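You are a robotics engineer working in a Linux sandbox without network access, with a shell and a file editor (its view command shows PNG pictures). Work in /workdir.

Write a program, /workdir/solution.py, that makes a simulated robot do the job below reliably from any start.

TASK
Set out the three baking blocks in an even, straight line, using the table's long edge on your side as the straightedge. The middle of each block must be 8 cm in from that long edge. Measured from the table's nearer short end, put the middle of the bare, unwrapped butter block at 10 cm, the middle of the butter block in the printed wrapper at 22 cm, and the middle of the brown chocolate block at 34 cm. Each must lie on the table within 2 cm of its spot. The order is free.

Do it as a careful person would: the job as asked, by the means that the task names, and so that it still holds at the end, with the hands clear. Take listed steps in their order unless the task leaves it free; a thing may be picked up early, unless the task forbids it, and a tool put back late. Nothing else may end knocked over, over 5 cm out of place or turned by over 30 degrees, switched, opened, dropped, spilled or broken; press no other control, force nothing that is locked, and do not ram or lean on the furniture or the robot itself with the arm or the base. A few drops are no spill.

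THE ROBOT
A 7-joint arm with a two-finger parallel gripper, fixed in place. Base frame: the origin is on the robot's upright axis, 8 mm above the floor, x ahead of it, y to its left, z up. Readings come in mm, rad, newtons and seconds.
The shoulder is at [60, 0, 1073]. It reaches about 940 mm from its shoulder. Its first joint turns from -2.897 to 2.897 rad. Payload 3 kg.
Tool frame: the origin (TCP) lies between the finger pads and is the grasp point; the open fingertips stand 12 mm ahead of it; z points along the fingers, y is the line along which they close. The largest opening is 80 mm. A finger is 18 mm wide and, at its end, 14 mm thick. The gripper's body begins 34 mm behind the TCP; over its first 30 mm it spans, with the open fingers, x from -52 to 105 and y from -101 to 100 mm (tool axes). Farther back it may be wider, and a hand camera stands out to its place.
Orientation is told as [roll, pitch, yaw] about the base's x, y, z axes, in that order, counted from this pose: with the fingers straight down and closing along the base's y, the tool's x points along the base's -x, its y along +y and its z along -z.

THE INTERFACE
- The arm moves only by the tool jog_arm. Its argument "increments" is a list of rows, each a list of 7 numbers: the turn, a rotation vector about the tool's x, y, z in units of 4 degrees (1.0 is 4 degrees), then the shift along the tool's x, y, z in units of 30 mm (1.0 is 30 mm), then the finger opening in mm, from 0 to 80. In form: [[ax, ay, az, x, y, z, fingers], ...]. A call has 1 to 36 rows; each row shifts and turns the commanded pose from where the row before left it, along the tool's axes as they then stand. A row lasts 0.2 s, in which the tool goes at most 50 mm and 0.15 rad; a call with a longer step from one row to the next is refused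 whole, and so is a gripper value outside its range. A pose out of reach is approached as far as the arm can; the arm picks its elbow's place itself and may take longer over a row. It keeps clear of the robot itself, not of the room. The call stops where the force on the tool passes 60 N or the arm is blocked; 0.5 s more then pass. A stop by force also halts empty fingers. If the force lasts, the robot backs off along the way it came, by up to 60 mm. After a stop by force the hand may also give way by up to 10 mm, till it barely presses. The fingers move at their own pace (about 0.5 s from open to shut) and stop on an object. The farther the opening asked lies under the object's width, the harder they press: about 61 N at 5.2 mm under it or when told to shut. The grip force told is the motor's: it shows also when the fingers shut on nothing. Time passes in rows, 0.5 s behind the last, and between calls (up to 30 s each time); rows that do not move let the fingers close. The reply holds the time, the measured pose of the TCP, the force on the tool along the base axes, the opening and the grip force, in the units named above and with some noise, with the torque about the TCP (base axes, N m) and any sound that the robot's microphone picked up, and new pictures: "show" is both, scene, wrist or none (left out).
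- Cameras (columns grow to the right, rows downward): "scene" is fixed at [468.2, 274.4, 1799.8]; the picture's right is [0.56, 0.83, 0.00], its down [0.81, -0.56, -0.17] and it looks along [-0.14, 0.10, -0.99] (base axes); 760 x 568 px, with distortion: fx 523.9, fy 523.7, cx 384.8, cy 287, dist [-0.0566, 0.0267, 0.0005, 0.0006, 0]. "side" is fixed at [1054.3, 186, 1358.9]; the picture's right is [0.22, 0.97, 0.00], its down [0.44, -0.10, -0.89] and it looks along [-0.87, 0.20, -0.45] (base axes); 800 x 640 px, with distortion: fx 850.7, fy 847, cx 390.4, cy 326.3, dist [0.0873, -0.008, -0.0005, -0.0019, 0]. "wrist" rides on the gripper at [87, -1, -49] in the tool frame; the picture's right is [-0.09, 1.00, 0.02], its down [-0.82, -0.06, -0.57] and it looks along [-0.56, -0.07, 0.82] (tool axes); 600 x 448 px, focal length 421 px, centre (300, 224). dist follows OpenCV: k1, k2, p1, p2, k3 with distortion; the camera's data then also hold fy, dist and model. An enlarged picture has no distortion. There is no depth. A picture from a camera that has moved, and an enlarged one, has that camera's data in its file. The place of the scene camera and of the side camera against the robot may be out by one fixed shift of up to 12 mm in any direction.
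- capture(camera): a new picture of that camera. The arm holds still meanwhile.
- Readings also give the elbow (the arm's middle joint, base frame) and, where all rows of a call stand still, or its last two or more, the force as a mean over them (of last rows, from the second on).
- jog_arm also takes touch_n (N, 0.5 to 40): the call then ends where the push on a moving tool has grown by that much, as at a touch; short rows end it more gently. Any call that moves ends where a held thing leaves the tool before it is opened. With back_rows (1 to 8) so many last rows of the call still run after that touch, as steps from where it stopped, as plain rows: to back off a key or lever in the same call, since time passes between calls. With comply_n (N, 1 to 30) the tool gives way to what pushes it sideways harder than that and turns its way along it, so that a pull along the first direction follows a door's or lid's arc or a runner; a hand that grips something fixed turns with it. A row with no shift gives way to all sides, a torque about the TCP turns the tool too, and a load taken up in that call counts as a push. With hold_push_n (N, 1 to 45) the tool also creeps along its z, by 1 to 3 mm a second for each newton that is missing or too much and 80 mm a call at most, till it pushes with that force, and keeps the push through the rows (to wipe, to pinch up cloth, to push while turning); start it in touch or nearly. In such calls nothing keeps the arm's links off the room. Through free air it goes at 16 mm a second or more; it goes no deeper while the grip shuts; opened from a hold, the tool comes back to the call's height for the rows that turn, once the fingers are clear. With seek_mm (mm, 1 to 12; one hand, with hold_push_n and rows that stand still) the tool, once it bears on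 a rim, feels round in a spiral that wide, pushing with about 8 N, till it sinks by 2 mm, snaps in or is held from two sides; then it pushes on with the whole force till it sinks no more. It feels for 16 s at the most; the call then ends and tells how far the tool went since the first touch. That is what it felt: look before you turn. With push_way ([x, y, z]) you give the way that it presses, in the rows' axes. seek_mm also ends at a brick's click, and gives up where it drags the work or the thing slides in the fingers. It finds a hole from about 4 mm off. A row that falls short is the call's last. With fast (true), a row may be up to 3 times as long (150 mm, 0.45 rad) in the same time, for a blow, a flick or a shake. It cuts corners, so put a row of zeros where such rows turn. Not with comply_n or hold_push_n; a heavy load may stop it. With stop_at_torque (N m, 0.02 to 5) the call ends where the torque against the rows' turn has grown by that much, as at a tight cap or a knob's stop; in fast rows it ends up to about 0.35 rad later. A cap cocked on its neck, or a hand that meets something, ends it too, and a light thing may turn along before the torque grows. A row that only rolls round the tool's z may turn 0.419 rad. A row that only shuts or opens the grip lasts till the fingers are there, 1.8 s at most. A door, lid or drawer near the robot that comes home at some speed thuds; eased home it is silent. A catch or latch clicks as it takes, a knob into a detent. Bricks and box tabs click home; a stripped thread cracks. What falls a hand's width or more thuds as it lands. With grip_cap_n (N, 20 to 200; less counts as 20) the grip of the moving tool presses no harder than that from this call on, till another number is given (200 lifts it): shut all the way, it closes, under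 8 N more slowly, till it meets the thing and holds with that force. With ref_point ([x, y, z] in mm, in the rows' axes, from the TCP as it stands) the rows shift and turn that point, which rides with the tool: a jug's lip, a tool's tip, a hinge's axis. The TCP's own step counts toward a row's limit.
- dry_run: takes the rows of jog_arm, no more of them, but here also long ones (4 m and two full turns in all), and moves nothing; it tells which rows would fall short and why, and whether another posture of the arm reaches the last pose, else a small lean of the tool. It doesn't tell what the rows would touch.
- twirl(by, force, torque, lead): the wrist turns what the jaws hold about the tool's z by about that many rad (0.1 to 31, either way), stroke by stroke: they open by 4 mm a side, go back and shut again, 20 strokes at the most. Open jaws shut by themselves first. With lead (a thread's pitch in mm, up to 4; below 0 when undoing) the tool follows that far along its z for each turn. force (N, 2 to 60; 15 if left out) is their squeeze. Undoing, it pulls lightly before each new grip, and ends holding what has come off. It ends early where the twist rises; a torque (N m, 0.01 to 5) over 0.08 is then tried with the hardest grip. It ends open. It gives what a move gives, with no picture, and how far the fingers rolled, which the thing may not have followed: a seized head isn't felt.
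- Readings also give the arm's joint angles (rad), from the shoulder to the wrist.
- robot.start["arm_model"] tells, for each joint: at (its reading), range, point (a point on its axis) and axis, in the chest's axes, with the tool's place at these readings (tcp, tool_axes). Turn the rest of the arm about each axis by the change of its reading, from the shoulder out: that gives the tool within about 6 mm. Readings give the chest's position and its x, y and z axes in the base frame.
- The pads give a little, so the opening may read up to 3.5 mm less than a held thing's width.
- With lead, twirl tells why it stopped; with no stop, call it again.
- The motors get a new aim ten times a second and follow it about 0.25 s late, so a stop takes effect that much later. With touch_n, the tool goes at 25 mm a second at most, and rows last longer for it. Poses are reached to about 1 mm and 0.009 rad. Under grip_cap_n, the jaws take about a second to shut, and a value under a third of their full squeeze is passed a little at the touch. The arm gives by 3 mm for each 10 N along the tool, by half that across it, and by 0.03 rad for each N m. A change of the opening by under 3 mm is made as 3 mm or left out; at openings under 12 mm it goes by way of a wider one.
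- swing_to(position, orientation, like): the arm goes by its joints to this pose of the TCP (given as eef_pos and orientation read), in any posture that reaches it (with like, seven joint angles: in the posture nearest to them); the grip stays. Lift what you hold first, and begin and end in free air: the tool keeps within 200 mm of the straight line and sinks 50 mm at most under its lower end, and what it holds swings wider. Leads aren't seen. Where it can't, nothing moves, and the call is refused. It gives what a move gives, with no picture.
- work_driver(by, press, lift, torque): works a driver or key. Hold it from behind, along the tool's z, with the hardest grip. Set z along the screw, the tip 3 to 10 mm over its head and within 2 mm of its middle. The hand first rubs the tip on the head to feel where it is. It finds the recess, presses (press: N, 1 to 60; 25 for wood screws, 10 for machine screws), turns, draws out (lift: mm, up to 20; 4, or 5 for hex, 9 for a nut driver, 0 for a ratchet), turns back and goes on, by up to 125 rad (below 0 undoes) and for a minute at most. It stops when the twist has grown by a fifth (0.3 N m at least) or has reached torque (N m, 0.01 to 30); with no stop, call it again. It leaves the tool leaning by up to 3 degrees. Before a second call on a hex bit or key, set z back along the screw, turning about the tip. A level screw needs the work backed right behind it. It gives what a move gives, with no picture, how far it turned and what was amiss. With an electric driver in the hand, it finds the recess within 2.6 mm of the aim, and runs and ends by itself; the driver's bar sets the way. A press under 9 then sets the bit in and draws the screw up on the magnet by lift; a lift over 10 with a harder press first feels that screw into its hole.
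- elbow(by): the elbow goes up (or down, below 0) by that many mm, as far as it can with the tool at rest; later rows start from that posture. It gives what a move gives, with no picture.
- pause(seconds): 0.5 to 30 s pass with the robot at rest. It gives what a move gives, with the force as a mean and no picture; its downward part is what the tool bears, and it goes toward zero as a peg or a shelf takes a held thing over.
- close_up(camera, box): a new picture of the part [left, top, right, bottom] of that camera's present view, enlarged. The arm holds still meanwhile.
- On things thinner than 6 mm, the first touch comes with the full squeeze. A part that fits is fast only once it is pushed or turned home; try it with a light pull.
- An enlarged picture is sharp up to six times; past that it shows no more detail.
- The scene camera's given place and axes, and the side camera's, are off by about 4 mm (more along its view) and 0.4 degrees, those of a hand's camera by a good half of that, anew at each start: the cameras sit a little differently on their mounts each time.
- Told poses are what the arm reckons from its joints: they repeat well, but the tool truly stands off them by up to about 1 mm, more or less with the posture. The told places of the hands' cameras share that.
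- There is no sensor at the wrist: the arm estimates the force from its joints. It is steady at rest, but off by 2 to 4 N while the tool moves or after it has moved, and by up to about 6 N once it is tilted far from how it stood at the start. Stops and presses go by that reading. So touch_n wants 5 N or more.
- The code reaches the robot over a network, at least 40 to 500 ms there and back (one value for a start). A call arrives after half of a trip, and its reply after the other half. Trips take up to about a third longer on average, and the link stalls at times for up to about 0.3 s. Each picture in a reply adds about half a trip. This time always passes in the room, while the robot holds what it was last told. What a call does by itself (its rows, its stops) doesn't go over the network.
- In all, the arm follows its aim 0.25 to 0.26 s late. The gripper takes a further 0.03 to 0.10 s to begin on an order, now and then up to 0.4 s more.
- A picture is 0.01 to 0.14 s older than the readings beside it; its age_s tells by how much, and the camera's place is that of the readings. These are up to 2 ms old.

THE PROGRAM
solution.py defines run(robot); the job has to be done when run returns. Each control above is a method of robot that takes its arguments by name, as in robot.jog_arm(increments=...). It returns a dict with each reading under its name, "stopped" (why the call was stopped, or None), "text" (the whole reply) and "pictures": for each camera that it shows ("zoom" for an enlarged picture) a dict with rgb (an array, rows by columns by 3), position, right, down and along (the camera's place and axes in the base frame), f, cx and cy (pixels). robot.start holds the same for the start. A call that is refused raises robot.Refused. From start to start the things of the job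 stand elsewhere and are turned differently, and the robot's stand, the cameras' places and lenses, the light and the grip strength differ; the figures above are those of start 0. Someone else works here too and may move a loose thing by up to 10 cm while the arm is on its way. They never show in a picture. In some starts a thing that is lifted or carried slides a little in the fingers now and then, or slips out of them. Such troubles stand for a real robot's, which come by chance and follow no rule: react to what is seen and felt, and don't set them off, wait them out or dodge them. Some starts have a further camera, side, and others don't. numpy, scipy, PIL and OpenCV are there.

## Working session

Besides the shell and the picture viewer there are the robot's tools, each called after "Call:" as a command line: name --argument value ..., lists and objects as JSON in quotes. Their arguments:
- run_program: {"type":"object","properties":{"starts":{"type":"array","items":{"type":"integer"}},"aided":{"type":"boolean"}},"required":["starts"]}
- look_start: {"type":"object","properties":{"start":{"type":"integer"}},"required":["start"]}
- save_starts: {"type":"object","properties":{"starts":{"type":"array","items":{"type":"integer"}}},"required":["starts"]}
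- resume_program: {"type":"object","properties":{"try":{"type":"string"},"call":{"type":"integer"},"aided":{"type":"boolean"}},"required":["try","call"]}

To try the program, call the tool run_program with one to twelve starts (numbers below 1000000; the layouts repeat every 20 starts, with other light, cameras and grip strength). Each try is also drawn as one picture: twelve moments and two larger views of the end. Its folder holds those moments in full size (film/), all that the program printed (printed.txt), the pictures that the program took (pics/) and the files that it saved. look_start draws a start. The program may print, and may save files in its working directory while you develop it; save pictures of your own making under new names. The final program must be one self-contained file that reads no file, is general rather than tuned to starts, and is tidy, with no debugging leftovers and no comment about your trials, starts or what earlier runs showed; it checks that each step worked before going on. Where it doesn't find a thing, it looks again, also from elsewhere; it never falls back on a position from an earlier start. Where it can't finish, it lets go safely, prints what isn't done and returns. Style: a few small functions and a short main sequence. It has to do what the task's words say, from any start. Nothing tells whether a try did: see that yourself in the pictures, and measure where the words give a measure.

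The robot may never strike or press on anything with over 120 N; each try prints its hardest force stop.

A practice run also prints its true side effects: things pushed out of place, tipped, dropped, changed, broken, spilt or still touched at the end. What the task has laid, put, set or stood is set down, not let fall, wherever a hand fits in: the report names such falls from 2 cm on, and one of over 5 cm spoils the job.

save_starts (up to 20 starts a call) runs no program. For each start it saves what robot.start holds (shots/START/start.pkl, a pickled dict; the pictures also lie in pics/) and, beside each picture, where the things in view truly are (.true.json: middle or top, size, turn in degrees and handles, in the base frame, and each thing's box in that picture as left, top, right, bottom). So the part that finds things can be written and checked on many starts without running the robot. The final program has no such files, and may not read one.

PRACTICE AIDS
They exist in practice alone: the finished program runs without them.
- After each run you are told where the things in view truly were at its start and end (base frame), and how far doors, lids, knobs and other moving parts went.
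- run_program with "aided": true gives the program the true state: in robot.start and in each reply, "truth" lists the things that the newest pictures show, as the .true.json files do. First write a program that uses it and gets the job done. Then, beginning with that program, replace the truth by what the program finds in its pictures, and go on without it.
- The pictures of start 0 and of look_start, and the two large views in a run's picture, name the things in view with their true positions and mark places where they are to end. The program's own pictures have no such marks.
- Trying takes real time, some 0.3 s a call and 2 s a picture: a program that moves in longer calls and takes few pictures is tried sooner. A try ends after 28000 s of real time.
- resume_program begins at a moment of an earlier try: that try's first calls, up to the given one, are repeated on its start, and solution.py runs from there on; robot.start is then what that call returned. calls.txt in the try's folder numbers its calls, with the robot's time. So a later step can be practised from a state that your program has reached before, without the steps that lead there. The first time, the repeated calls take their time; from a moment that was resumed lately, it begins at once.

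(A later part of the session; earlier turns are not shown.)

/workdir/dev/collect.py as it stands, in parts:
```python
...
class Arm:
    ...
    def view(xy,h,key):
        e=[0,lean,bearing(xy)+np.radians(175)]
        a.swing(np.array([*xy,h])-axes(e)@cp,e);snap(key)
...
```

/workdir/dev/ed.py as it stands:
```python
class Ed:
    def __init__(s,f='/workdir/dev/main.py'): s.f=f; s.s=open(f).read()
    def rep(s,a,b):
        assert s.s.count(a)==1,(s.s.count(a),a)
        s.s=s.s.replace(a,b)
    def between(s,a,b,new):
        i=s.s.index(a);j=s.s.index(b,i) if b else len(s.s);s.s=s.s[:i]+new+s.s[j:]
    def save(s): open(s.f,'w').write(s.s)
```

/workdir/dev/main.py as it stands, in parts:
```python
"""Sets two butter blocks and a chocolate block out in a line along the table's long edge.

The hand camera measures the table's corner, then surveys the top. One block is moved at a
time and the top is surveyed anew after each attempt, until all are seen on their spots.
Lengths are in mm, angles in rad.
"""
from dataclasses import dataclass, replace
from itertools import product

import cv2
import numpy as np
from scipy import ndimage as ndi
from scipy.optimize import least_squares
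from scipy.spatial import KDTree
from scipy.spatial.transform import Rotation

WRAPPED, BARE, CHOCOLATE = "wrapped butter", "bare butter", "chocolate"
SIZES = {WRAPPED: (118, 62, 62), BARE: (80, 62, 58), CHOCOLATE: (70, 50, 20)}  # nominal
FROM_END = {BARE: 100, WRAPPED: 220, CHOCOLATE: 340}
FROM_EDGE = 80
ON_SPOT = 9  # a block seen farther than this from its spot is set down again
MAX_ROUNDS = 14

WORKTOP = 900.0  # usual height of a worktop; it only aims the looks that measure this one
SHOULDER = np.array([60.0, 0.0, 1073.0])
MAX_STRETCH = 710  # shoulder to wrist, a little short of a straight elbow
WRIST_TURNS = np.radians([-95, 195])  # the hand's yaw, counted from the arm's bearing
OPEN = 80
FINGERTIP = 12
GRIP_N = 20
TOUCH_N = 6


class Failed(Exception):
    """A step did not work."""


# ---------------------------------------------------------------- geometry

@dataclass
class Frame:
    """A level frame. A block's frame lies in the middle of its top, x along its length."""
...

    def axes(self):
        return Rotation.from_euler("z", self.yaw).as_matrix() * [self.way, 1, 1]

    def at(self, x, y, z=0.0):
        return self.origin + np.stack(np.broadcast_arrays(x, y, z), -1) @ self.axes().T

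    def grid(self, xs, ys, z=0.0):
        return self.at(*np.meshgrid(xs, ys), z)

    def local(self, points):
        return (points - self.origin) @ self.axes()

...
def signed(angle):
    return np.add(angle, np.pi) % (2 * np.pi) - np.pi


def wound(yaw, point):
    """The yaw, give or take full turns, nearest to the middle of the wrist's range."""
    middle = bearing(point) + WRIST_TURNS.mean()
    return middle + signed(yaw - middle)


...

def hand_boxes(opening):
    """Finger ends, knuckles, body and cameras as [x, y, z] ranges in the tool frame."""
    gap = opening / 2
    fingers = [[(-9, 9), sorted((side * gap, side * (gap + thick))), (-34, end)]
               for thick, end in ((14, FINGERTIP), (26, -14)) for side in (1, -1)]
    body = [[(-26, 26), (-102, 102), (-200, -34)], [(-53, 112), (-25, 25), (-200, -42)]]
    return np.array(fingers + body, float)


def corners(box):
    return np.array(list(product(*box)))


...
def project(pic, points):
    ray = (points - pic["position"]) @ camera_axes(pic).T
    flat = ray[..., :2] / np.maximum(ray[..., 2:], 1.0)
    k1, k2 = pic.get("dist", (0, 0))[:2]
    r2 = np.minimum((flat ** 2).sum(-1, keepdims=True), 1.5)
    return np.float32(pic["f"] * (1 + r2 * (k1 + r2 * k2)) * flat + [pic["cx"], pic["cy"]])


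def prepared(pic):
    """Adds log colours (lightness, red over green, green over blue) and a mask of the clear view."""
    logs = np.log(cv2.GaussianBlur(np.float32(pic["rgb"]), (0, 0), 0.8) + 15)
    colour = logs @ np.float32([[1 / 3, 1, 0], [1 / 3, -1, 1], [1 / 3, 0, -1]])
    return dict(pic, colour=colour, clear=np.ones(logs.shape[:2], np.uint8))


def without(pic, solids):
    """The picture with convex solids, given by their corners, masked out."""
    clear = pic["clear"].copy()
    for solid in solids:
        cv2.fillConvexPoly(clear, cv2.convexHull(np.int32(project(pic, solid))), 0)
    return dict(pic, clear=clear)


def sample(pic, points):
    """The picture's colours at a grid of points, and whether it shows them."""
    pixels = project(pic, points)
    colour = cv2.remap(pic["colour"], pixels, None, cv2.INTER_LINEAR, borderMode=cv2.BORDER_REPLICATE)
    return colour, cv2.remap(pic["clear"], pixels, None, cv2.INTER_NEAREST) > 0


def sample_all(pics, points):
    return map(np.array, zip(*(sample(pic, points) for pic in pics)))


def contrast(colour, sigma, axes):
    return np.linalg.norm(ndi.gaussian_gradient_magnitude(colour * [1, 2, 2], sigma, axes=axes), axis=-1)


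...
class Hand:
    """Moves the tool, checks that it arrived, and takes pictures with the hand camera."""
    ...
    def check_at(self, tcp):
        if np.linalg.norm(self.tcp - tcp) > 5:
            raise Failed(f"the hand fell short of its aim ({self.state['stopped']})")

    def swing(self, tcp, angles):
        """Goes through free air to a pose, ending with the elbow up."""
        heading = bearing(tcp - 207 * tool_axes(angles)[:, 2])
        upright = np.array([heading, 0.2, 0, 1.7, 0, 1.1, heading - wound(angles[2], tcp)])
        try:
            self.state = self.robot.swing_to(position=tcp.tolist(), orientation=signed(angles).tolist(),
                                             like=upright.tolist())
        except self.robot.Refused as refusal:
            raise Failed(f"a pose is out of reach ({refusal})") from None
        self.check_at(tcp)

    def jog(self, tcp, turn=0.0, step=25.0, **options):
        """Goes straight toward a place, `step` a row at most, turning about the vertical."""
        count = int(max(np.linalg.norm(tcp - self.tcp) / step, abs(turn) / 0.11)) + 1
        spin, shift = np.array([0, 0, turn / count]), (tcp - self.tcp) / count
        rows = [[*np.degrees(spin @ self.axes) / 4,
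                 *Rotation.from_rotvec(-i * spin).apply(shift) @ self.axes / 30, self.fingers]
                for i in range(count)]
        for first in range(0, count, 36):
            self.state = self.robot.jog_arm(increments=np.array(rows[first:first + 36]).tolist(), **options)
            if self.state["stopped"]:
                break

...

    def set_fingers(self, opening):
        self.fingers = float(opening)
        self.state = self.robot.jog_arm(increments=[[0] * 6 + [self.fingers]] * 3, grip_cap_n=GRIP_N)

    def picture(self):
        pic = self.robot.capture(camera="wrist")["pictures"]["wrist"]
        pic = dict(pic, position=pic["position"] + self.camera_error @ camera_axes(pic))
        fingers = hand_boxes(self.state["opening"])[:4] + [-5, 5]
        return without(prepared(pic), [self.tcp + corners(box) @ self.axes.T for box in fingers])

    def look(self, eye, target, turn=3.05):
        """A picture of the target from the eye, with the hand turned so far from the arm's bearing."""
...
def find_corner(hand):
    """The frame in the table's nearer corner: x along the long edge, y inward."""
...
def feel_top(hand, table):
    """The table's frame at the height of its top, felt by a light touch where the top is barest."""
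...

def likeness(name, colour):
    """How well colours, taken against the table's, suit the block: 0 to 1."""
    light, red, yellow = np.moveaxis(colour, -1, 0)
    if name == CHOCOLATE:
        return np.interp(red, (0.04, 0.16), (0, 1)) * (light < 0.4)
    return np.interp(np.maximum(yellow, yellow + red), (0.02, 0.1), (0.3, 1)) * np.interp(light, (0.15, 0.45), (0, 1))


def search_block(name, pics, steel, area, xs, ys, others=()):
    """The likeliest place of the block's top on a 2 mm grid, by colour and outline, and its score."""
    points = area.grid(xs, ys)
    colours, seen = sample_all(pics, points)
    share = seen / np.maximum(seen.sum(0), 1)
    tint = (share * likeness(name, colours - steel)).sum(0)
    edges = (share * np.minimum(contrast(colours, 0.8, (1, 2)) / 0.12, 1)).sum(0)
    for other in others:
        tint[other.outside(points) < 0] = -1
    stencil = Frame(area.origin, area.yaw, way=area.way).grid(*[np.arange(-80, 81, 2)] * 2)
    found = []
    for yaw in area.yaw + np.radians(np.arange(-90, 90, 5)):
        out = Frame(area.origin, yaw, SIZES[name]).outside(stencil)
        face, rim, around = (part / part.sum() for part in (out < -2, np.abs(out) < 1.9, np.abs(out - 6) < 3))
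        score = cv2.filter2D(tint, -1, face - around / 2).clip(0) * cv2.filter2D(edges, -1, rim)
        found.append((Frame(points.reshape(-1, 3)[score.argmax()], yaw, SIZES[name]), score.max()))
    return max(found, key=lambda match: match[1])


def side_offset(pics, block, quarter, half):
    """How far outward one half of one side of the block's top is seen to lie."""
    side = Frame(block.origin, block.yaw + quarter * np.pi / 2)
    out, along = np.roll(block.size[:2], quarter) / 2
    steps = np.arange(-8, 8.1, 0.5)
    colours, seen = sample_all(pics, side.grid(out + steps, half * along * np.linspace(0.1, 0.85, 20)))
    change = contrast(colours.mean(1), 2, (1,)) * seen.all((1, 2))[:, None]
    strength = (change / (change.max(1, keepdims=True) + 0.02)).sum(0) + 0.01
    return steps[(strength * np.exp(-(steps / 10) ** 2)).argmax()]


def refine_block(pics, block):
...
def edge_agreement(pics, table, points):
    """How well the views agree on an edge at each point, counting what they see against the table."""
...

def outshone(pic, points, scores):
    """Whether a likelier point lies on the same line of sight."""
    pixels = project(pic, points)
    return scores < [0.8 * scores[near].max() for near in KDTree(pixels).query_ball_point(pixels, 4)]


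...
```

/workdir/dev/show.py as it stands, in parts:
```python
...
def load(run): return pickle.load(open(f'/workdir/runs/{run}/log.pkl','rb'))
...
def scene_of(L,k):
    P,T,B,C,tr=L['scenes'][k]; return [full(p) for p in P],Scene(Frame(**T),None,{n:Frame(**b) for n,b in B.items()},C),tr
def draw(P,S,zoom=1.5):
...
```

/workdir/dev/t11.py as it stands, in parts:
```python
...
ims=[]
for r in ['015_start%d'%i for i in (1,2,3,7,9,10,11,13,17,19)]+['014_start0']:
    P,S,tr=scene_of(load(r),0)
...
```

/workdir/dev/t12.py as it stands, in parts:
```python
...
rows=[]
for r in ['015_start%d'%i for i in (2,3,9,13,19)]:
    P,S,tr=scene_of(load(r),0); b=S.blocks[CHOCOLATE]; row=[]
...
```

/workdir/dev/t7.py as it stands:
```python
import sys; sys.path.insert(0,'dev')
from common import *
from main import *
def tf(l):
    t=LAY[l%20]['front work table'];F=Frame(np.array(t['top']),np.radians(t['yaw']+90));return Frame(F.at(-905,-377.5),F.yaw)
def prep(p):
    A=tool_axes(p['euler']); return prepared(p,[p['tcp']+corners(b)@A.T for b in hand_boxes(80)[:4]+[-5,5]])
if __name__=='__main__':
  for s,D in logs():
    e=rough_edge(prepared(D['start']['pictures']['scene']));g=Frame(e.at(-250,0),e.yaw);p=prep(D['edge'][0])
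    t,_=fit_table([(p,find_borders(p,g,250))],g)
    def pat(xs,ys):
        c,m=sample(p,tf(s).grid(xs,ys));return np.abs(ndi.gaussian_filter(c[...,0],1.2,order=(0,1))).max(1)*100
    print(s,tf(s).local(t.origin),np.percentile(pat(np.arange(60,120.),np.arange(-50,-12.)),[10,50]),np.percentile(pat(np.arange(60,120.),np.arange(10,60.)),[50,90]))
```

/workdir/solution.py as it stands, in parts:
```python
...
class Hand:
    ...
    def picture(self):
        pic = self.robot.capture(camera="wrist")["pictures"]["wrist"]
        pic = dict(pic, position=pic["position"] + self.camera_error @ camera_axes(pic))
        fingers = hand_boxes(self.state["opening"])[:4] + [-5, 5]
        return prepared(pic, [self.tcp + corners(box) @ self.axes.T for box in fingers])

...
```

View /workdir/dev/a.png

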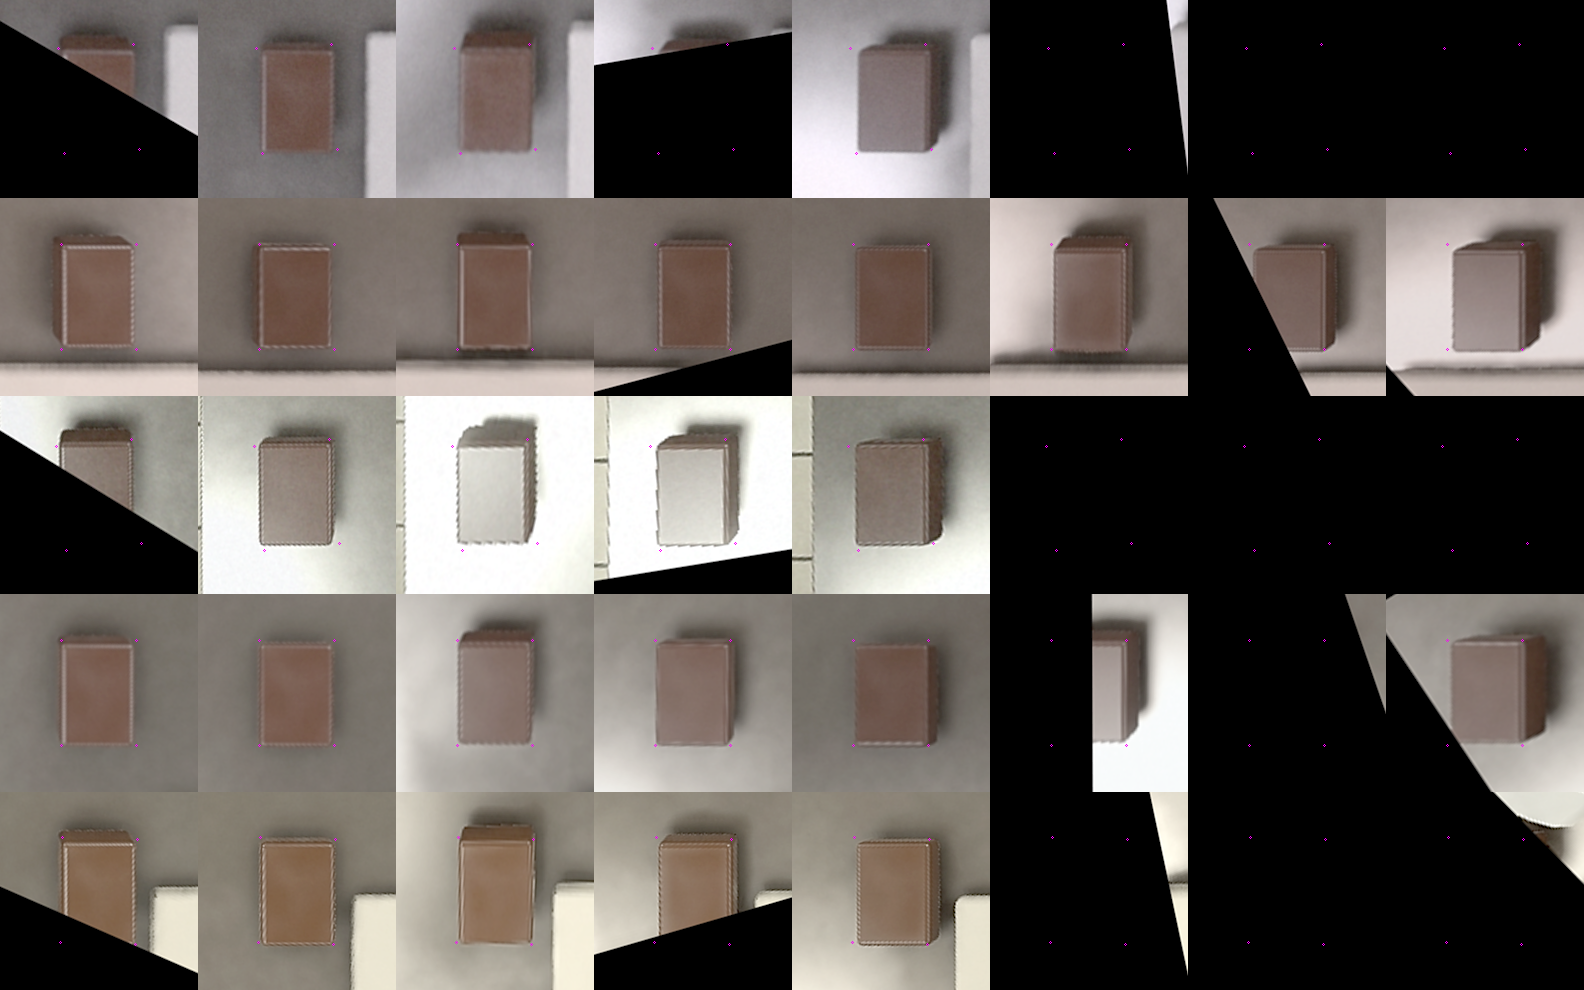

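```bash
cd /workdir && python3 - <<'E'
import sys; sys.path.insert(0,'dev')
from ed import Ed
e=Ed()
e.between('def side_offset(','def edge_agreement','''def side_sharpness(pics, block, steps):
    """For each side of the block's top: how sharply the colour changes at these steps outward of it."""
    profiles = []
    for side in map(block.turned, range(4)):
        colours, seen = sample_all(pics, side.grid(side.size[0] / 2 + steps, side.size[1] * np.linspace(-0.42, 0.42, 40)))
        change = contrast(colours.mean(1), 1.5, (1,)) * seen.all((1, 2))[:, None]
        profiles.append(((change / (change.sum(1, keepdims=True) + 0.2)) ** 2).sum(0))
    return np.array(profiles)


def refine_block(pics, block):
    """Fits the block's outline to the edges in the pictures."""
    steps = np.arange(-8, 8.1, 0.5)
    block = max((replace(block, yaw=block.yaw + turn) for turn in np.radians(steps)),
                key=lambda turned: side_sharpness(pics, turned, steps).sum())
    likely = (side_sharpness(pics, block, steps) + 1e-5) * np.exp(-(steps / 6) ** 2)
    ahead, behind = steps[likely.argmax(1)].reshape(2, 2)
    return replace(block, origin=block.at(*(ahead - behind) / 2))


''')
e.rep('''    def outside(self, points):''','''    def turned(self, quarters):
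        """The same block, counted from another of its sides."""
        return Frame(self.origin, self.yaw + quarters * np.pi / 2, (*np.roll(self.size[:2], quarters), self.size[2]))

    def outside(self, points):''')
e.save()
E
cat > dev/t13.py <<'E'
import sys; sys.path.insert(0,'dev')
from show import *
np.set_printoptions(precision=2)
out={}
for r in ['015_start%d'%i for i in (1,2,3,7,9,10,11,13,17,19)]+['014_start0']:
    P,S,tr=scene_of(load(r),0); T=S.table
    xs, ys = np.arange(-30, 900, 2.0), np.arange(-40, 530, 2.0)
    colours, seen = sample_all(P, T.grid(np.arange(20, 600, 10), np.arange(40, 240, 10))); steel=np.median(colours[seen], axis=0); B={}; line=[]
    for n,size in SIZES.items():
        lv=replace(T, origin=T.at(0, 0, size[2]))
        b,s=search_block(n,P,steel,lv,xs,ys,B.values()); b=refine_block(P,b)
        _,s2=search_block(n,P,steel,lv,xs,ys,[*B.values(),replace(b,size=np.add(b.size,30))]); B[n]=b
        line+= [n[:4],round(s,2),round(s2,2),(b.origin[:2]-tr[n]['centre'][:2]).round(1),round(np.degrees(signed(2*(b.yaw-np.radians(tr[n]['yaw'])))/2),1)]
    print(r,*line)
    heights = np.arange(-24, 94, 3.0)
    sweep = ndi.uniform_filter([edge_agreement(P, T, T.grid(xs, ys, z)) for z in heights], (1, 5, 5))
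    out[r]=(B,sweep.astype(np.float16))
    score, height = sweep.max(0), heights[sweep.argmax(0)]
    sharp = (score > 0.2) & (score > 0.8 * ndi.maximum_filter(score, 7)) & (height > -8)
    pts=T.grid(xs,ys,height); d=B[CHOCOLATE].outside(pts); m=sharp&(d>6)&(d<14)
    if m.any(): print('     near choc',m.sum(),np.percentile(score[m],[0,50,100]),np.percentile(height[m],[0,50,100]),np.percentile(d[m],[0,50,100]))
pickle.dump(out,open('/tmp/sweeps.pkl','wb'))
E
python3 dev/t13.py
```

```text
015_start1 wrap 0.81 0.34 [-0.7 -0.3] -0.5 bare 0.68 0.2 [-0.6 -0.3] 0.5 choc 0.48 0.07 [-0.6 -0.6] -0.5
     near choc 9 [0.21 0.23 0.25] [6. 6. 9.] [7.75 7.75 7.75]
015_start2 wrap 0.83 0.41 [ 0.8 -1. ] 0.5 bare 0.74 0.14 [ 1.6 -0.4] -0.0 choc 0.46 0.07 [ 1.5 -0.6] 0.5
     near choc 12 [0.24 0.3  0.56] [ 3.  9. 93.] [ 6.02  6.08 12.64]
015_start3 wrap 0.7 0.42 [0.3 0.3] -0.5 bare 0.81 0.16 [0.1 0.3] 0.0 choc 0.54 0.1 [ 1.  -0.9] -0.5
     near choc 10 [0.22 0.45 0.48] [ 6.  6. 12.] [ 6.75 12.5  12.75]
015_start7 wrap 0.67 0.36 [-0.9 -0.5] -0.4 bare 0.7 0.16 [-0.  -1.2] 0.1 choc 0.58 0.06 [-1.5 -0.8] -0.4
     near choc 9 [0.23 0.25 0.26] [3. 3. 3.] [6. 8. 8.]
015_start9 wrap 0.72 0.35 [1.  1.4] -0.6 bare 0.73 0.21 [-0.5  0.7] 0.4 choc 0.25 0.11 [ 1.9 -0.6] -0.6
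     near choc 8 [0.75 0.79 0.92] [3.  4.5 9. ] [6.02 7.02 8.03]
015_start10 wrap 0.79 0.42 [-0.8 -0.5] 0.3 bare 0.77 0.18 [-0.2 -0.5] -0.2 choc 0.53 0.08 [-0.2 -0.1] 0.3
015_start11 wrap 0.74 0.41 [-0.6  1.4] -0.4 bare 0.74 0.15 [1.3 0.8] 0.1 choc 0.67 0.07 [-0.6  1. ] -0.4
     near choc 22 [0.28 0.59 0.71] [3. 3. 3.] [ 6.75 12.75 12.75]
015_start13 wrap 0.77 0.46 [-0.2 -0.2] 0.1 bare 0.82 0.2 [ 0.5 -0.3] -0.4 choc 0.51 0.05 [-0. -2.] 0.1
015_start17 wrap 0.85 0.38 [ 2.3 -0.8] -0.2 bare 0.73 0.17 [2.  0.1] 0.3 choc 0.56 0.07 [2.6 0.8] -1.2
015_start19 wrap 0.71 0.25 [ 0.8 -0.6] 0.7 bare 0.34 0.27 [ 0.5 -0.9] 3.2 choc 0.73 0.06 [-1.5 -1.6] 1.2
     near choc 56 [0.22 0.94 1.16] [ 3.  9. 12.] [ 6.63 11.54 13.67]
014_start0 wrap 0.79 0.41 [ 0.1 -0.6] -0.5 bare 0.86 0.23 [ 0.7 -1.3] -0.5 choc 0.53 0.06 [ 1.  -1.2] -0.0
     near choc 18 [0.22 0.25 0.34] [3. 6. 6.] [6.02 6.16 8.05]
```

```bash
cd /workdir && python3 dev/show.py 015_start19 0; cat > dev/t14.py <<'E'
import sys; sys.path.insert(0,'dev')
from show import *
np.set_printoptions(precision=2)
for r in ['015_start%d'%i for i in (1,2,3,7,9,10,11,13,17,19)]+['014_start0']:
    P,S,tr=scene_of(load(r),0); T=S.table
    colours, seen = sample_all(P, T.grid(np.arange(20, 600, 10), np.arange(40, 240, 10))); steel=np.median(colours[seen], axis=0); line=[]
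    for n,b in [*S.blocks.items(),('board',Frame(T.at(450,385,13),0))]:
        c,m=sample_all(P,b.grid(np.arange(-20,20,2.),np.arange(-20,20,2.))); line+=[n[:4],np.median(c[m],axis=0)-steel]
    print(r,steel,*line)
E
python3 dev/t14.py
```

```text
015_start1 [4.63 0.14 0.04] wrap [ 0.69 -0.02  0.16] bare [ 0.81 -0.04  0.14] choc [-0.32  0.23  0.06] boar [ 0.72 -0.03 -0.03]
015_start2 [4.51 0.06 0.01] wrap [0.8  0.01 0.19] bare [0.88 0.   0.2 ] choc [-0.22  0.23  0.07] boar [ 0.74 -0.02 -0.03]
015_start3 [4.49 0.12 0.09] wrap [ 0.69 -0.01  0.16] bare [ 0.81 -0.02  0.17] choc [-0.36  0.22  0.08] boar [ 0.7  -0.02 -0.03]
015_start7 [4.57 0.05 0.08] wrap [ 0.72 -0.01  0.19] bare [ 0.83 -0.08  0.18] choc [-0.36  0.25  0.08] boar [ 0.63 -0.03 -0.04]
015_start9 [4.61 0.02 0.11] wrap [ 0.66 -0.01  0.17] bare [ 0.86 -0.02  0.16] choc [ 0.09  0.09 -0.02] boar [ 0.64 -0.02 -0.02]
015_start10 [4.55 0.04 0.1 ] wrap [ 0.9  -0.03  0.15] bare [ 0.96 -0.04  0.16] choc [-0.29  0.21  0.06] boar [ 0.74 -0.02 -0.  ]
015_start11 [4.2  0.15 0.05] wrap [ 0.8  -0.01  0.18] bare [ 0.92 -0.07  0.18] choc [-0.24  0.27  0.1 ] boar [ 0.81 -0.02 -0.03]
015_start13 [4.53 0.07 0.09] wrap [ 0.85 -0.01  0.17] bare [ 0.96 -0.04  0.18] choc [-0.13  0.18  0.02] boar [ 0.74 -0.03 -0.01]
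015_start17 [ 4.45 -0.05 -0.02] wrap [ 0.83 -0.01  0.15] bare [ 0.92 -0.02  0.18] choc [-0.32  0.23  0.1 ] boar [ 0.67 -0.03 -0.03]
015_start19 [4.65 0.07 0.14] wrap [ 0.83 -0.07  0.11] bare [ 0.88 -0.07  0.03] choc [-0.29  0.25  0.14] boar [ 0.74 -0.03 -0.  ]
014_start0 [4.57 0.09 0.04] wrap [ 0.82 -0.    0.13] bare [ 0.91 -0.01  0.14] choc [-0.29  0.22  0.05] boar [ 0.81 -0.01 -0.02]
```

View /workdir/dev/a.png

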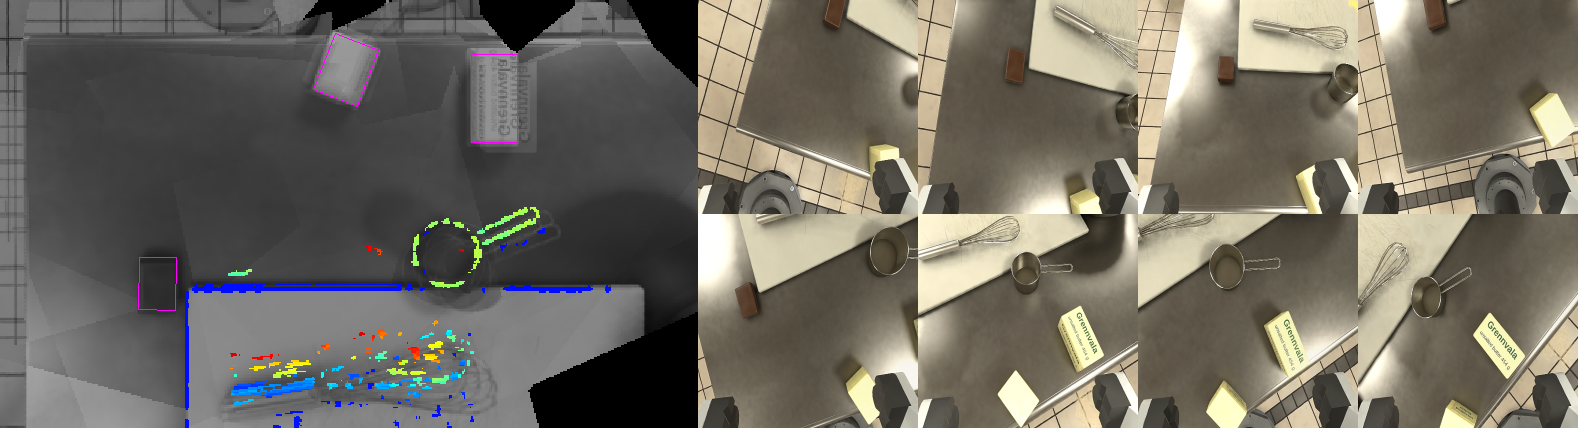

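```bash
cd /workdir && python3 - <<'E'
import sys; sys.path.insert(0,'dev')
from ed import Ed
e=Ed()
e.between('"""Sets two','class Failed','''"""Sets two butter blocks and a chocolate block out in a line along the table's long edge.

The hand camera measures the table's corner, then surveys the top. Butter would dent in the
grip, so it is slid with the fingers behind it; the chocolate is picked up and set down. The
top is surveyed anew after each move, until all blocks are seen on their spots.
Lengths are in mm, angles in rad.
"""
from dataclasses import dataclass, replace
from functools import cache
from heapq import heappop, heappush
from itertools import count, product

import cv2
import numpy as np
from scipy import ndimage as ndi
from scipy.interpolate import CubicHermiteSpline
from scipy.optimize import least_squares
from scipy.spatial import KDTree
from scipy.spatial.transform import Rotation

WRAPPED, BARE, CHOCOLATE = "wrapped butter", "bare butter", "chocolate"
SIZES = {WRAPPED: (118, 62, 62), BARE: (80, 62, 58), CHOCOLATE: (70, 50, 20)}  # nominal
FROM_END = {BARE: 100, WRAPPED: 220, CHOCOLATE: 340}
FROM_EDGE = 80
ON_SPOT = 8  # a block seen farther than this from its spot is moved again
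SQUARE = np.radians(12)  # and so is one that lies more askew than this
MAX_ROUNDS = 20

WORKTOP = 900.0  # usual height of a worktop; it only aims the looks that measure this one
SHOULDER = np.array([60.0, 0.0, 1073.0])
MAX_STRETCH = 710  # shoulder to wrist, a little short of a straight elbow
WRIST_MIDDLE, WRIST_SWING = np.radians([50, 145])  # the hand's yaw, counted from the arm's bearing
OPEN = 80
FINGERTIP = 12
FINGER_SIDE = 10.3  # from the TCP to where the fingers' sides push
RUN_UP = 8  # the fingers come down this far behind a block that they push
GRIP_N, TOUCH_N, BUMP_N = 20, 6, 8


''')
e.between('    def axes(self):\n        return Rotation','    def at(','''    def axes(self):
        cos, sin = np.cos(self.yaw), np.sin(self.yaw)
        return np.array([[self.way * cos, -sin, 0], [self.way * sin, cos, 0], [0, 0, 1]])

''')
e.between('    def outside(self','def hand_boxes','''    def outside(self, points):
        """How far the points lie outside the footprint."""
        return (np.abs(self.local(points)) - np.divide(self.size, 2))[..., :2].max(-1)

    def rim(self):
        """Points along the edges of the top."""
        points = self.grid(*(np.linspace(-side / 2, side / 2, int(side / 6)) for side in self.size[:2]))
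        return points[self.outside(points) > -1]

    def solid(self, margin):
        x, y = np.divide(self.size[:2], 2) + margin
        return self.at(*corners([(-x, x), (-y, y), (-self.size[2], 0)]).T)


def corners(box):
    return np.array(list(product(*box)))


def heading(yaw):
    return np.stack([np.cos(yaw), np.sin(yaw), 0 * yaw], -1)


def signed(angle, period=2 * np.pi):
    return np.add(angle, period / 2) % period - period / 2


def tool_axes(angles):
    return Rotation.from_euler("xyz", angles).as_matrix() * [-1, 1, -1]


def bearing(point):
    return np.arctan2(point[..., 1] - SHOULDER[1], point[..., 0] - SHOULDER[0])


def wrist_turn(tcp, yaw):
    """How far the wrist stands from the middle of its range."""
    return signed(yaw - bearing(tcp) - WRIST_MIDDLE)


def reachable(tcps, angles):
    """Whether the arm can pass through these poses in one go."""
    down = tool_axes(angles)[..., 2]
    flange = tcps - 207 * down - SHOULDER
    stretch = np.hypot((flange * down).sum(1), np.linalg.norm(np.cross(flange, down), axis=1) - 88)
    return stretch.max() < MAX_STRETCH and np.abs(np.unwrap(wrist_turn(tcps, angles[:, 2]))).max() < WRIST_SWING


''')
e.rep('''    return np.array(fingers + body, float)


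def corners(box):
    return np.array(list(product(*box)))
''','''    return np.array(fingers + body, float)
''')
e.between('def prepared(','def sample(pic','''def unhidden(pic, solids):
    """A mask of the pixels that convex solids, given by their corners, leave free."""
    mask = np.ones(pic["rgb"].shape[:2], np.uint8)
    for solid in solids:
        cv2.fillConvexPoly(mask, cv2.convexHull(np.int32(project(pic, solid))), 0)
    return mask


def prepared(pic, fingers=()):
    """Adds log colours (lightness, red over green, green over blue) and a mask of the clear view."""
    logs = np.log(cv2.GaussianBlur(np.float32(pic["rgb"]), (0, 0), 0.8) + 15)
    colour = logs @ np.float32([[1 / 3, 1, 0], [1 / 3, -1, 1], [1 / 3, 0, -1]])
    return dict(pic, colour=colour, clear=unhidden(pic, fingers))


''')
e.rep('return without(prepared(pic), [self.tcp','return prepared(pic, [self.tcp')
e.rep('''        heading = bearing(tcp - 207 * tool_axes(angles)[:, 2])
        upright = np.array([heading, 0.2, 0, 1.7, 0, 1.1, heading - wound(angles[2], tcp)])''','''        flange = tcp - 207 * tool_axes(angles)[:, 2]
        upright = np.array([bearing(flange), 0.2, 0, 1.7, 0, 1.1, -WRIST_MIDDLE - wrist_turn(flange, angles[2])])''')
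e.between('    def jog(self','    def set_fingers','''    def follow(self, tcps, all_axes, **options):
        """Goes through the poses, one a row, until something stops it."""
        rows, tcp, axes = [], self.tcp, self.axes
        for next_tcp, next_axes in zip(tcps, all_axes):
            turn = Rotation.from_matrix(axes.T @ next_axes).as_rotvec(degrees=True)
            rows.append(np.r_[turn / 4, (next_tcp - tcp) @ axes / 30, self.fingers].tolist())
            tcp, axes = next_tcp, next_axes
        self.state = self.robot.jog_arm(increments=rows[:36], **options)
        if rows[36:] and not self.state["stopped"]:
            self.follow(tcps[36:], all_axes[36:], **options)

    def jog(self, tcp, step=25.0, **options):
        """Goes straight toward a place, `step` a row at most."""
        tcps = np.linspace(self.tcp, tcp, int(np.linalg.norm(tcp - self.tcp) / step) + 2)[1:]
        self.follow(tcps, [self.axes] * len(tcps), **options)

    def move(self, tcp, step=25.0, **options):
        self.jog(tcp, step, **options)
        self.check_at(tcp)

''')
e.between('def likeness(','def side_sharpness','''def likeness(name, colour):
    """How well colours, taken against the table's, suit the block: 0 to 1. Glare bleaches them."""
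    light, red, yellow = np.moveaxis(colour, -1, 0)
    if name == CHOCOLATE:
        return np.interp(red, (0.04, 0.16), (0, 1)) * (light < 0.4)
    return np.interp(np.maximum(yellow, yellow + red), (0.02, 0.1), (0.5, 1)) * np.interp(light, (0.15, 0.45), (0, 1))


def block_scores(name, pics, steel, points, turns, others=()):
    """How well the block's top fits by colour and outline, for each turn and each point of a 2 mm grid."""
    colours, seen = sample_all(pics, points)
    share = seen / np.maximum(seen.sum(0), 1)
    tint = (share * likeness(name, colours - steel)).sum(0)
    edges = (share * np.minimum(contrast(colours, 0.8, (1, 2)) / 0.12, 1)).sum(0)
    for other in others:
        tint[other.outside(points) < 0] = -1
    scores, stencil = [], Frame(np.zeros(3), 0).grid(*[np.arange(-80, 81, 2)] * 2)
    for turn in turns:
        out = Frame(np.zeros(3), turn, SIZES[name]).outside(stencil)
        face, rim, around = (part / part.sum() for part in (out < -2, np.abs(out) < 1.9, np.abs(out - 6) < 3))
        scores.append(cv2.filter2D(tint, -1, face - around / 2).clip(0) * cv2.filter2D(edges, -1, rim))
    return np.array(scores)


def find_blocks(order, pics, steel, table, xs, ys):
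    """Gives each block in turn its likeliest place on the table: (total score, blocks found)."""
    total, blocks, turns = 0, {}, np.radians(np.arange(-90, 90, 5))
    for name in order:
        points = table.grid(xs, ys, SIZES[name][2])
        scores = block_scores(name, pics, steel, points, turns, blocks.values()) * np.outer(ys > 8, xs > 8)
        turn, row, column = np.unravel_index(scores.argmax(), scores.shape)
        if scores.max() > (0.17 if name == CHOCOLATE else 0.28):
            blocks[name] = refine_block(pics, Frame(points[row, column], table.yaw + table.way * turns[turn], SIZES[name]))
            total += scores.max()
    return total, blocks


''')
e.between('def outshone(',None,'''def explained(pic, points, scores, blocks):
    """Whether a block or a likelier point lies on the same line of sight."""
    pixels = project(pic, points)
    rivals = np.array([scores[near].max() for near in KDTree(pixels).query_ball_point(pixels, 4)])
    _, free = sample(dict(pic, clear=unhidden(pic, [block.solid(4) for block in blocks])), points[None])
    return (scores < 0.8 * rivals) | (sample(pic, points[None])[1] & ~free)[0]


def find_clutter(pics, table, xs, ys, blocks):
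    """Points on the edges of whatever else stands on the table, at the heights where the views agree."""
    heights = np.arange(-12, 94, 3.0)
    sweep = ndi.uniform_filter([edge_agreement(pics, table, table.grid(xs, ys, z)) for z in heights], (1, 5, 5))
    score, height = sweep.max(0), heights[sweep.argmax(0)]
    sharp = (score > 0.2) & (score > 0.8 * ndi.maximum_filter(score, 7)) & (height > -8)
    points = table.grid(xs, ys, height)[sharp]
    points = points[sum(explained(pic, points, score[sharp], blocks) for pic in pics) < 3]
    points = points[np.all([block.outside(points) > 9 for block in blocks], axis=0)]
    points = points[KDTree(points).query_ball_point(points, 20, return_length=True) >= 10]
    points[:, 2] = points[:, 2].clip(table.origin[2] + 14)  # an edge on the top is a low thing's foot
    return thinned(points)


def thinned(points):
    return points[np.unique(points // 4 @ [1, 1e3, 1e6], return_index=True)[1]]


@dataclass
class Scene:
    table: Frame
    steel: np.ndarray  # the table's colour
    blocks: dict
    clutter: np.ndarray

    def spot(self, name):
        return self.table.at(FROM_END[name], FROM_EDGE, SIZES[name][2])

    def distance(self, name):
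        return np.linalg.norm(self.blocks[name].origin - self.spot(name))

    def skew(self, name):
        return signed(self.blocks[name].yaw - self.table.yaw, np.pi / 2)

    def misplaced(self):
        return [name for name in self.blocks if self.distance(name) > ON_SPOT or abs(self.skew(name)) > SQUARE]

    def obstacles(self, name):
        return np.vstack([self.clutter] + [block.rim() for other, block in self.blocks.items() if other != name])


def read_scene(pics, table):
    xs, ys = np.arange(-40, 900, 2.0), np.arange(-60, 530, 2.0)
    colours, seen = sample_all(pics, table.grid(np.arange(20, 600, 10), np.arange(40, 240, 10)))
    steel = np.median(colours[seen], axis=0)
    orders = (WRAPPED, BARE, CHOCOLATE), (BARE, WRAPPED, CHOCOLATE)
    _, blocks = max((find_blocks(order, pics, steel, table, xs, ys) for order in orders), key=lambda found: found[0])
    if missing := SIZES.keys() - blocks.keys():
        raise Failed(f"no {' and no '.join(missing)} is seen")
    return Scene(table, steel, blocks, find_clutter(pics, table, xs, ys, blocks.values()))


def survey(hand, table, shift):
    """Looks over the table from many places, all shifted so far along and into it."""
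    looks = [((70, 70), (170, 100)), ((20, 170), (100, 290)), ((130, 210), (230, 260)), ((230, 0), (250, 240)),
             ((300, 140), (220, 110)), ((390, 240), (330, 240)), ((410, 110), (400, 50)), ((460, 30), (520, 200)),
             ((530, 180), (560, 180)), ((660, 90), (620, 150))]
    pics = []
    for eye, target in np.add(looks, shift):
        try:
            pics.append(hand.look(table.at(*eye, 490), table.at(*target)))
        except Failed as trouble:
            print(f"Leaving out one view of the table: {trouble}.")
    if len(pics) < 6:
        raise Failed("too few views show the table")
    return read_scene(pics, table)


# ---------------------------------------------------------------- planning

@dataclass
class Stance:
    """How the hand stands at a block, in the block's frame."""
    yaw: float
    lean: float  # about the line along which the fingers close
    shift: float  # from the block's middle, square to that line
    depth: float  # of the TCP under the block's top
    opening: float
    cost: float
    width: float = 0  # of what the fingers grip; 0 if they push

    def poses(self, path):
        """The TCP's places and angles while the block follows the path."""
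        yaws = path[:, 3] + self.yaw
        return (path[:, :3] + self.shift * heading(yaws) - [0, 0, self.depth],
                np.stack(np.broadcast_arrays(0, self.lean, yaws), -1))


@dataclass
class Move:
    name: str
    size: tuple
    path: np.ndarray  # rows of x, y, z and yaw of the block's frame
    stances: list  # the plainest first

    def travelled(self):
        return np.r_[0, np.linalg.norm(np.diff(self.path[:, :2], axis=0), axis=1).cumsum()]

    def effort(self):
        lift, turning = np.abs(np.diff(self.path[:, 2:], axis=0)).sum(0)
        return 100 + 0.1 * self.travelled()[-1] + (lift - 30 + 4 * turning if self.name == CHOCOLATE else 30 * turning)

    def outcome(self, scene):
        return replace(scene, blocks={**scene.blocks, self.name: Frame(self.path[-1, :3], self.path[-1, 3], self.size)})


@cache
def grips(size):
    stances = []
    for quarter, lean, shift, play in product(range(4), range(0, 37, 9), (0, 14, -14), (24, 10)):
        width = size[1 - quarter % 2]
        if width + play <= OPEN:
            stances.append(Stance(quarter * np.pi / 2, np.radians(lean), shift, size[2] - 16 - lean / 12,
                                  width + play, 0.4 * lean + abs(shift) / 2 + 24 - play, width))
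    return sorted(stances, key=lambda stance: stance.cost)


@cache
def pushers(size):
    """Stances with both fingers against the block's rear face; a hand that leans over it reaches farther."""
    stances = []
    for way, lean, depth in product((1, -1), np.radians([0, 10, 20, 30]), (23, 13, 4)):
        behind = size[0] / 2 + FINGER_SIDE / np.cos(lean) + depth * np.tan(lean)
        stances.append(Stance(np.arccos(way), way * lean, -way * behind, depth, min(size[1] - 36, 60),
                              60 * lean + 23 - depth))
    return sorted(stances, key=lambda stance: stance.cost)


def carries(scene, name):
    """Moves that lift the block a little and set it down square, on its spot or aside."""
    block = scene.blocks[name]
    aside = scene.table.grid(range(100, 500, 120), (110, 220), block.size[2]).reshape(-1, 3)
    for place, quarters, lift in product([scene.spot(name), *aside], range(-2, 3), (15, 32)):
        ends = np.r_[block.origin, block.yaw], np.r_[place, block.yaw - scene.skew(name) + quarters * np.pi / 2]
        across = np.linspace(*ends, int(np.linalg.norm((ends[1] - ends[0]) / [12, 12, 12, 0.1])) + 2) + [0, 0, lift, 0]
        path = np.vstack([np.linspace(ends[0], across[0], 3), across, ends[1]])
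        yield Move(name, block.size, path, grips(block.size))


def bends(block, turn, radius, spot):
    """Paths that turn as tightly as allowed and go on straight: a little, farther, or until abreast of the spot."""
    steps = np.arange(750.0)
    yaws = block.yaw + np.clip(turn, -steps / radius, steps / radius)
    path = np.c_[block.origin + heading(yaws).cumsum(0) - heading(yaws), yaws]
    for length in {45, max(110, int(abs(turn) * radius)), np.linalg.norm(path[:, :3] - spot, axis=1).argmin()}:
        if length > 2:
            yield path[np.linspace(0, length, length // 5 + 2).astype(int)]


def curves(block, turn, radius, spot):
    """The smooth path that ends on the spot after this turn, unless it bends too tightly."""
    length = np.linalg.norm(spot - block.origin)
    spline = CubicHermiteSpline([0, 1], [block.origin, spot], length * heading(block.yaw + np.array([0, turn])))
    parts = np.linspace(0, 1, int(length / 5) + 4)
    yaws = np.unwrap(np.arctan2(*spline(parts, 1).T[1::-1]))
    if (radius * np.abs(np.diff(yaws)) < np.linalg.norm(np.diff(spline(parts), axis=0), axis=1)).all():
        yield np.c_[spline(parts), yaws]


def slides(scene, name):
    """Moves that push the block by one of its faces. A deep, narrow block follows only wide curves."""
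    skew = scene.skew(name)
    turns = {0.0, -skew, np.copysign(np.pi / 2, skew) - skew}
    for block, turn, paths in product(map(scene.blocks[name].turned, range(4)), turns, (bends, curves)):
        for path in paths(block, turn, max(80, 100 * block.size[0] / block.size[1]), scene.spot(name)):
            yield Move(name, block.size, path, pushers(block.size))


def block_crowding(scene, move, passing):
    """The cost of the block's passing near things; infinite if it may meet them or the table's edge."""
    drift = 0.06 * move.travelled() - 2
    inside = scene.table.local(move.path[:, :3])[:, :2].min(1)
    beside = (np.abs(passing) - np.divide(move.size, 2))[..., :2].max(-1)
    room = np.maximum(beside, -move.size[2] - passing[..., 2]).min(1, initial=np.inf) - drift.clip(max=10)
    if room.min() < 0 or (inside < (inside[0] + drift).clip(max=55)).any():
        return np.inf
    return 3 * max(12 - room.min(), 0)


def hand_crowding(stance, points):
    """The cost of the hand's passing near points in the block's frame; infinite if it may meet them."""
    (tcp,), (angles,) = stance.poses(np.zeros((1, 4)))
    points = (points - tcp) @ tool_axes(angles)
    low, high = np.moveaxis(hand_boxes(stance.opening), -1, 0)[:, :, None]
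    room = np.linalg.norm(np.maximum(low - points, points - high).clip(0), axis=-1).min(1)
    return np.inf if room.min() < 2 else (np.maximum(9 - room, 0) ** 2).sum()


def best_stance(scene, move, mishaps):
    """The stance that suits the move best, away from places where the hand failed before: (cost, stance)."""
    points = scene.obstacles(move.name)
    points = points[KDTree(move.path[:, :2]).query(points[:, :2])[0] < 190]
    passing = (points - move.path[:, None, :3]) @ Rotation.from_euler("z", move.path[:, 3:]).as_matrix()
    base, best = block_crowding(scene, move, passing), (np.inf, None)
    if base == np.inf:
        return best
    run_up = 0 if move.stances[0].width else RUN_UP
    points = np.vstack([*passing, passing[0] + [run_up, 0, 0], Frame(np.zeros(3), 0, move.size).rim()])
    points = thinned(points[(points[:, 2] > -44) & (np.hypot(*points.T[:2]) < 190)])
    for stance in move.stances:
        if base + stance.cost >= best[0]:
            break
        tcps, angles = stance.poses(move.path)
        if reachable(tcps, angles):
            repeats = sum(np.linalg.norm(tcps[0] - place) < 10 for place in mishaps)
            cost = base + stance.cost + hand_crowding(stance, points) + 60 * repeats
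            best = min(best, (cost, stance), key=lambda option: option[0])
    return best


def work_left(scene):
    return sum(150 + 0.25 * scene.distance(name) + 50 * abs(scene.skew(name)) for name in scene.misplaced())


def next_move(start, mishaps):
    """The first move of a cheap way to get all blocks onto their spots, by best-first search: (move, stance)."""
    queue, ticket, known = [(0, 0, 0, start, None, None)], count(1), set()
    for _ in range(6000):
        if not queue:
            break
        estimate, _, cost, scene, unchecked, first = heappop(queue)
        after = unchecked.outcome(scene) if unchecked else scene
        layout = tuple(np.concatenate([block.solid(0).max(0) // 4 for block in after.blocks.values()]))
        if (layout, *after.misplaced()) in known or estimate == np.inf:
            continue
        if unchecked:
            extra, stance = best_stance(scene, unchecked, mishaps)
            heappush(queue, (estimate + extra, next(ticket), cost + extra, after, None, first or (unchecked, stance)))
            continue
        if not scene.misplaced():
            return first
        known.add((layout, *scene.misplaced()))
        for move in (*slides(scene, BARE), *slides(scene, WRAPPED), *carries(scene, CHOCOLATE)):
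            total = cost + move.effort()
            heappush(queue, (total + work_left(move.outcome(scene)), next(ticket), total, scene, move, first))
    raise Failed("the hand has no room to move the blocks")


# ---------------------------------------------------------------- moving a block

def check_unmoved(hand, scene, name):
    """Makes sure, from just above it, that the block still lies where it was seen."""
    span = np.arange(-130, 131, 2.0)
    scores, = block_scores(name, [hand.picture()], scene.steel, scene.blocks[name].grid(span, span), [0])
    if scores[np.hypot(*np.meshgrid(span, span)) < 5].max() < max(0.1, 0.75 * scores.max()):
        raise Failed(f"the {name} is not where it was")


def check_held(hand, stance):
    if not -7 < hand.state["opening"] - stance.width < 5:
        raise Failed("the block is not in the fingers")


def come_down(hand, scene, move, stance, run_up):
    """Looks at the block from close by, then feels its way down to where the move begins."""
    (tcp,), (angles,) = stance.poses(move.path[:1])
    tcp = tcp - run_up * heading(move.path[0, 3])
    top, back = move.path[0, :3], -tool_axes(angles)[:, 2]
    hand.swing(top + 170 * back - 40 * heading(bearing(top)), angles)
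    hand.move(top + 90 * back)
    hand.move(top + 40 * back, touch_n=BUMP_N)
    check_unmoved(hand, scene, move.name)
    hand.set_fingers(stance.opening)
    hand.move(tcp + (stance.depth + 26) * back, touch_n=BUMP_N)
    hand.move(tcp, step=3, touch_n=TOUCH_N)


def draw_clear(hand):
    hand.jog(hand.tcp - 60 * hand.axes[:, 2], step=15)
    hand.fingers = OPEN
    hand.jog(hand.tcp + [0, 0, 90] - 40 * heading(bearing(hand.tcp)))


def slide(hand, scene, move, stance):
    """Pushes a block along its path; the hand ends clear whatever happens."""
    tcps, angles = stance.poses(move.path)
    try:
        come_down(hand, scene, move, stance, RUN_UP)
        hand.follow(tcps, tool_axes(angles), touch_n=BUMP_N)
        hand.jog(hand.tcp - 5 * heading(hand.state["orientation"][2] - stance.yaw))
        hand.check_at(tcps[-1] - 5 * heading(move.path[-1, 3]))
    finally:
        draw_clear(hand)


def set_down(hand, stance, level):
    """Lowers what is held until it bears on something, and opens."""
    if hand.state["opening"] > 10 and hand.tcp[2] > level + 3:
        hand.jog(np.append(hand.tcp[:2], level - 5), step=2, touch_n=TOUCH_N)
    hand.set_fingers(stance.opening)


def carry(hand, scene, move, stance):
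    """Picks a block up and sets it down at its path's end; the hand ends empty and clear whatever happens."""
    tcps, angles = stance.poses(move.path[:-1])
    try:
        come_down(hand, scene, move, stance, 0)
        hand.set_fingers(0)
        check_held(hand, stance)
        hand.follow(tcps, tool_axes(angles))
        check_held(hand, stance)
        hand.check_at(tcps[-1])
    finally:
        if hand.fingers == 0:
            set_down(hand, stance, tcps[0, 2])
        draw_clear(hand)


def set_out(hand, table):
    """Surveys and moves by turns. Returns the blocks that were last seen off their spots."""
    left, mishaps, shifts = list(SIZES), [], [(0, 0), (40, -35), (-35, 10)]
    for rounds_left in reversed(range(MAX_ROUNDS)):
        move = None
        try:
            scene = survey(hand, table, shifts[0])
            if not (left := scene.misplaced()) or not rounds_left:
                break
            move, stance = next_move(scene, mishaps)
            (carry if stance.width else slide)(hand, scene, move, stance)
        except Failed as trouble:
            print(f"Looking again: {trouble}.")
            shifts.append(shifts.pop(0))
            if move:
                mishaps.append(stance.poses(move.path)[0][0])
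    return left


def run(robot):
    hand = Hand(robot)
    try:
        table = feel_top(hand, find_corner(hand))
        left = set_out(hand, table)
    except (Failed, robot.Refused) as trouble:
        print(f"The blocks are not set out: {trouble}.")
    else:
        print(f"Not seen square on its spot: {', '.join(left)}." if left else "All three blocks lie on their spots.")
''')
e.save()
E
cat > dev/t11.py <<'E'
import sys,time; sys.path.insert(0,'dev')
from show import *
ims=[];SC={}
for r in ['015_start%d'%i for i in (1,2,3,7,9,10,11,13,17,19)]+['014_start0']:
    P,S,tr=scene_of(load(r),0); t=time.time()
    S=read_scene(P,S.table); im=draw(P,S,1.1); cv2.putText(im,r,(5,15),0,.5,(255,255,255)); ims.append(im); SC[r]=S
    print(r,round(time.time()-t),len(S.clutter),[(n,round(b.outside(S.clutter).min()),(b.origin[:2]-tr[n]['centre'][:2])) for n,b in S.blocks.items()])
ims.append(ims[0]*0); pickle.dump(SC,open('dev/scenes.pkl','wb'))
cv2.imwrite('dev/a.png',np.vstack([np.hstack(ims[i:i+3]) for i in range(0,12,3)]))
E
python3 dev/t11.py
```

```text
015_start1 11 1390 [('wrapped butter', 47, array([-0.7, -0.3])), ('bare butter', 54, array([-0.6, -0.3])), ('chocolate', 79, array([-0.6, -0.6]))]
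015_start2 10 960 [('wrapped butter', 24, array([ 0.8, -1. ])), ('bare butter', 26, array([ 1.6, -0.4])), ('chocolate', 20, array([ 1.5, -0.6]))]
015_start3 11 1054 [('wrapped butter', 58, array([0.1, 0.1])), ('bare butter', 136, array([0.1, 0.3])), ('chocolate', 11, array([ 1. , -0.9]))]
015_start7 10 1263 [('wrapped butter', 21, array([-0.9, -0.5])), ('bare butter', 174, array([-0. , -1.2])), ('chocolate', 87, array([-1.5, -0.8]))]
015_start9 10 1257 [('wrapped butter', 104, array([1. , 1.4])), ('bare butter', 24, array([-0.5,  0.7])), ('chocolate', 118, array([ 1.9, -0.6]))]
015_start10 11 1192 [('wrapped butter', 68, array([-0.8, -0.5])), ('bare butter', 79, array([-0.2, -0.5])), ('chocolate', 54, array([-0.2, -0.1]))]
015_start11 11 1044 [('wrapped butter', 27, array([-0.6,  1.4])), ('bare butter', 190, array([1.3, 0.8])), ('chocolate', 13, array([-0.6,  1. ]))]
015_start13 11 1173 [('bare butter', 95, array([ 0.5, -0.3])), ('wrapped butter', 12, array([-0.2, -0.2])), ('chocolate', 47, array([-0., -2.]))]
015_start17 11 840 [('wrapped butter', 82, array([ 2.3, -0.8])), ('bare butter', 79, array([2. , 0.1])), ('chocolate', 83, array([2.6, 0.8]))]
015_start19 11 1192 [('wrapped butter', 87, array([ 0.8, -0.6])), ('bare butter', 145, array([ 0.5, -0.9])), ('chocolate', 11, array([-1.5, -1.6]))]
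014_start0 9 1826 [('wrapped butter', 27, array([ 0.1, -0.6])), ('bare butter', 184, array([ 0.7, -1.3])), ('chocolate', 63, array([ 1. , -1.2]))]
```

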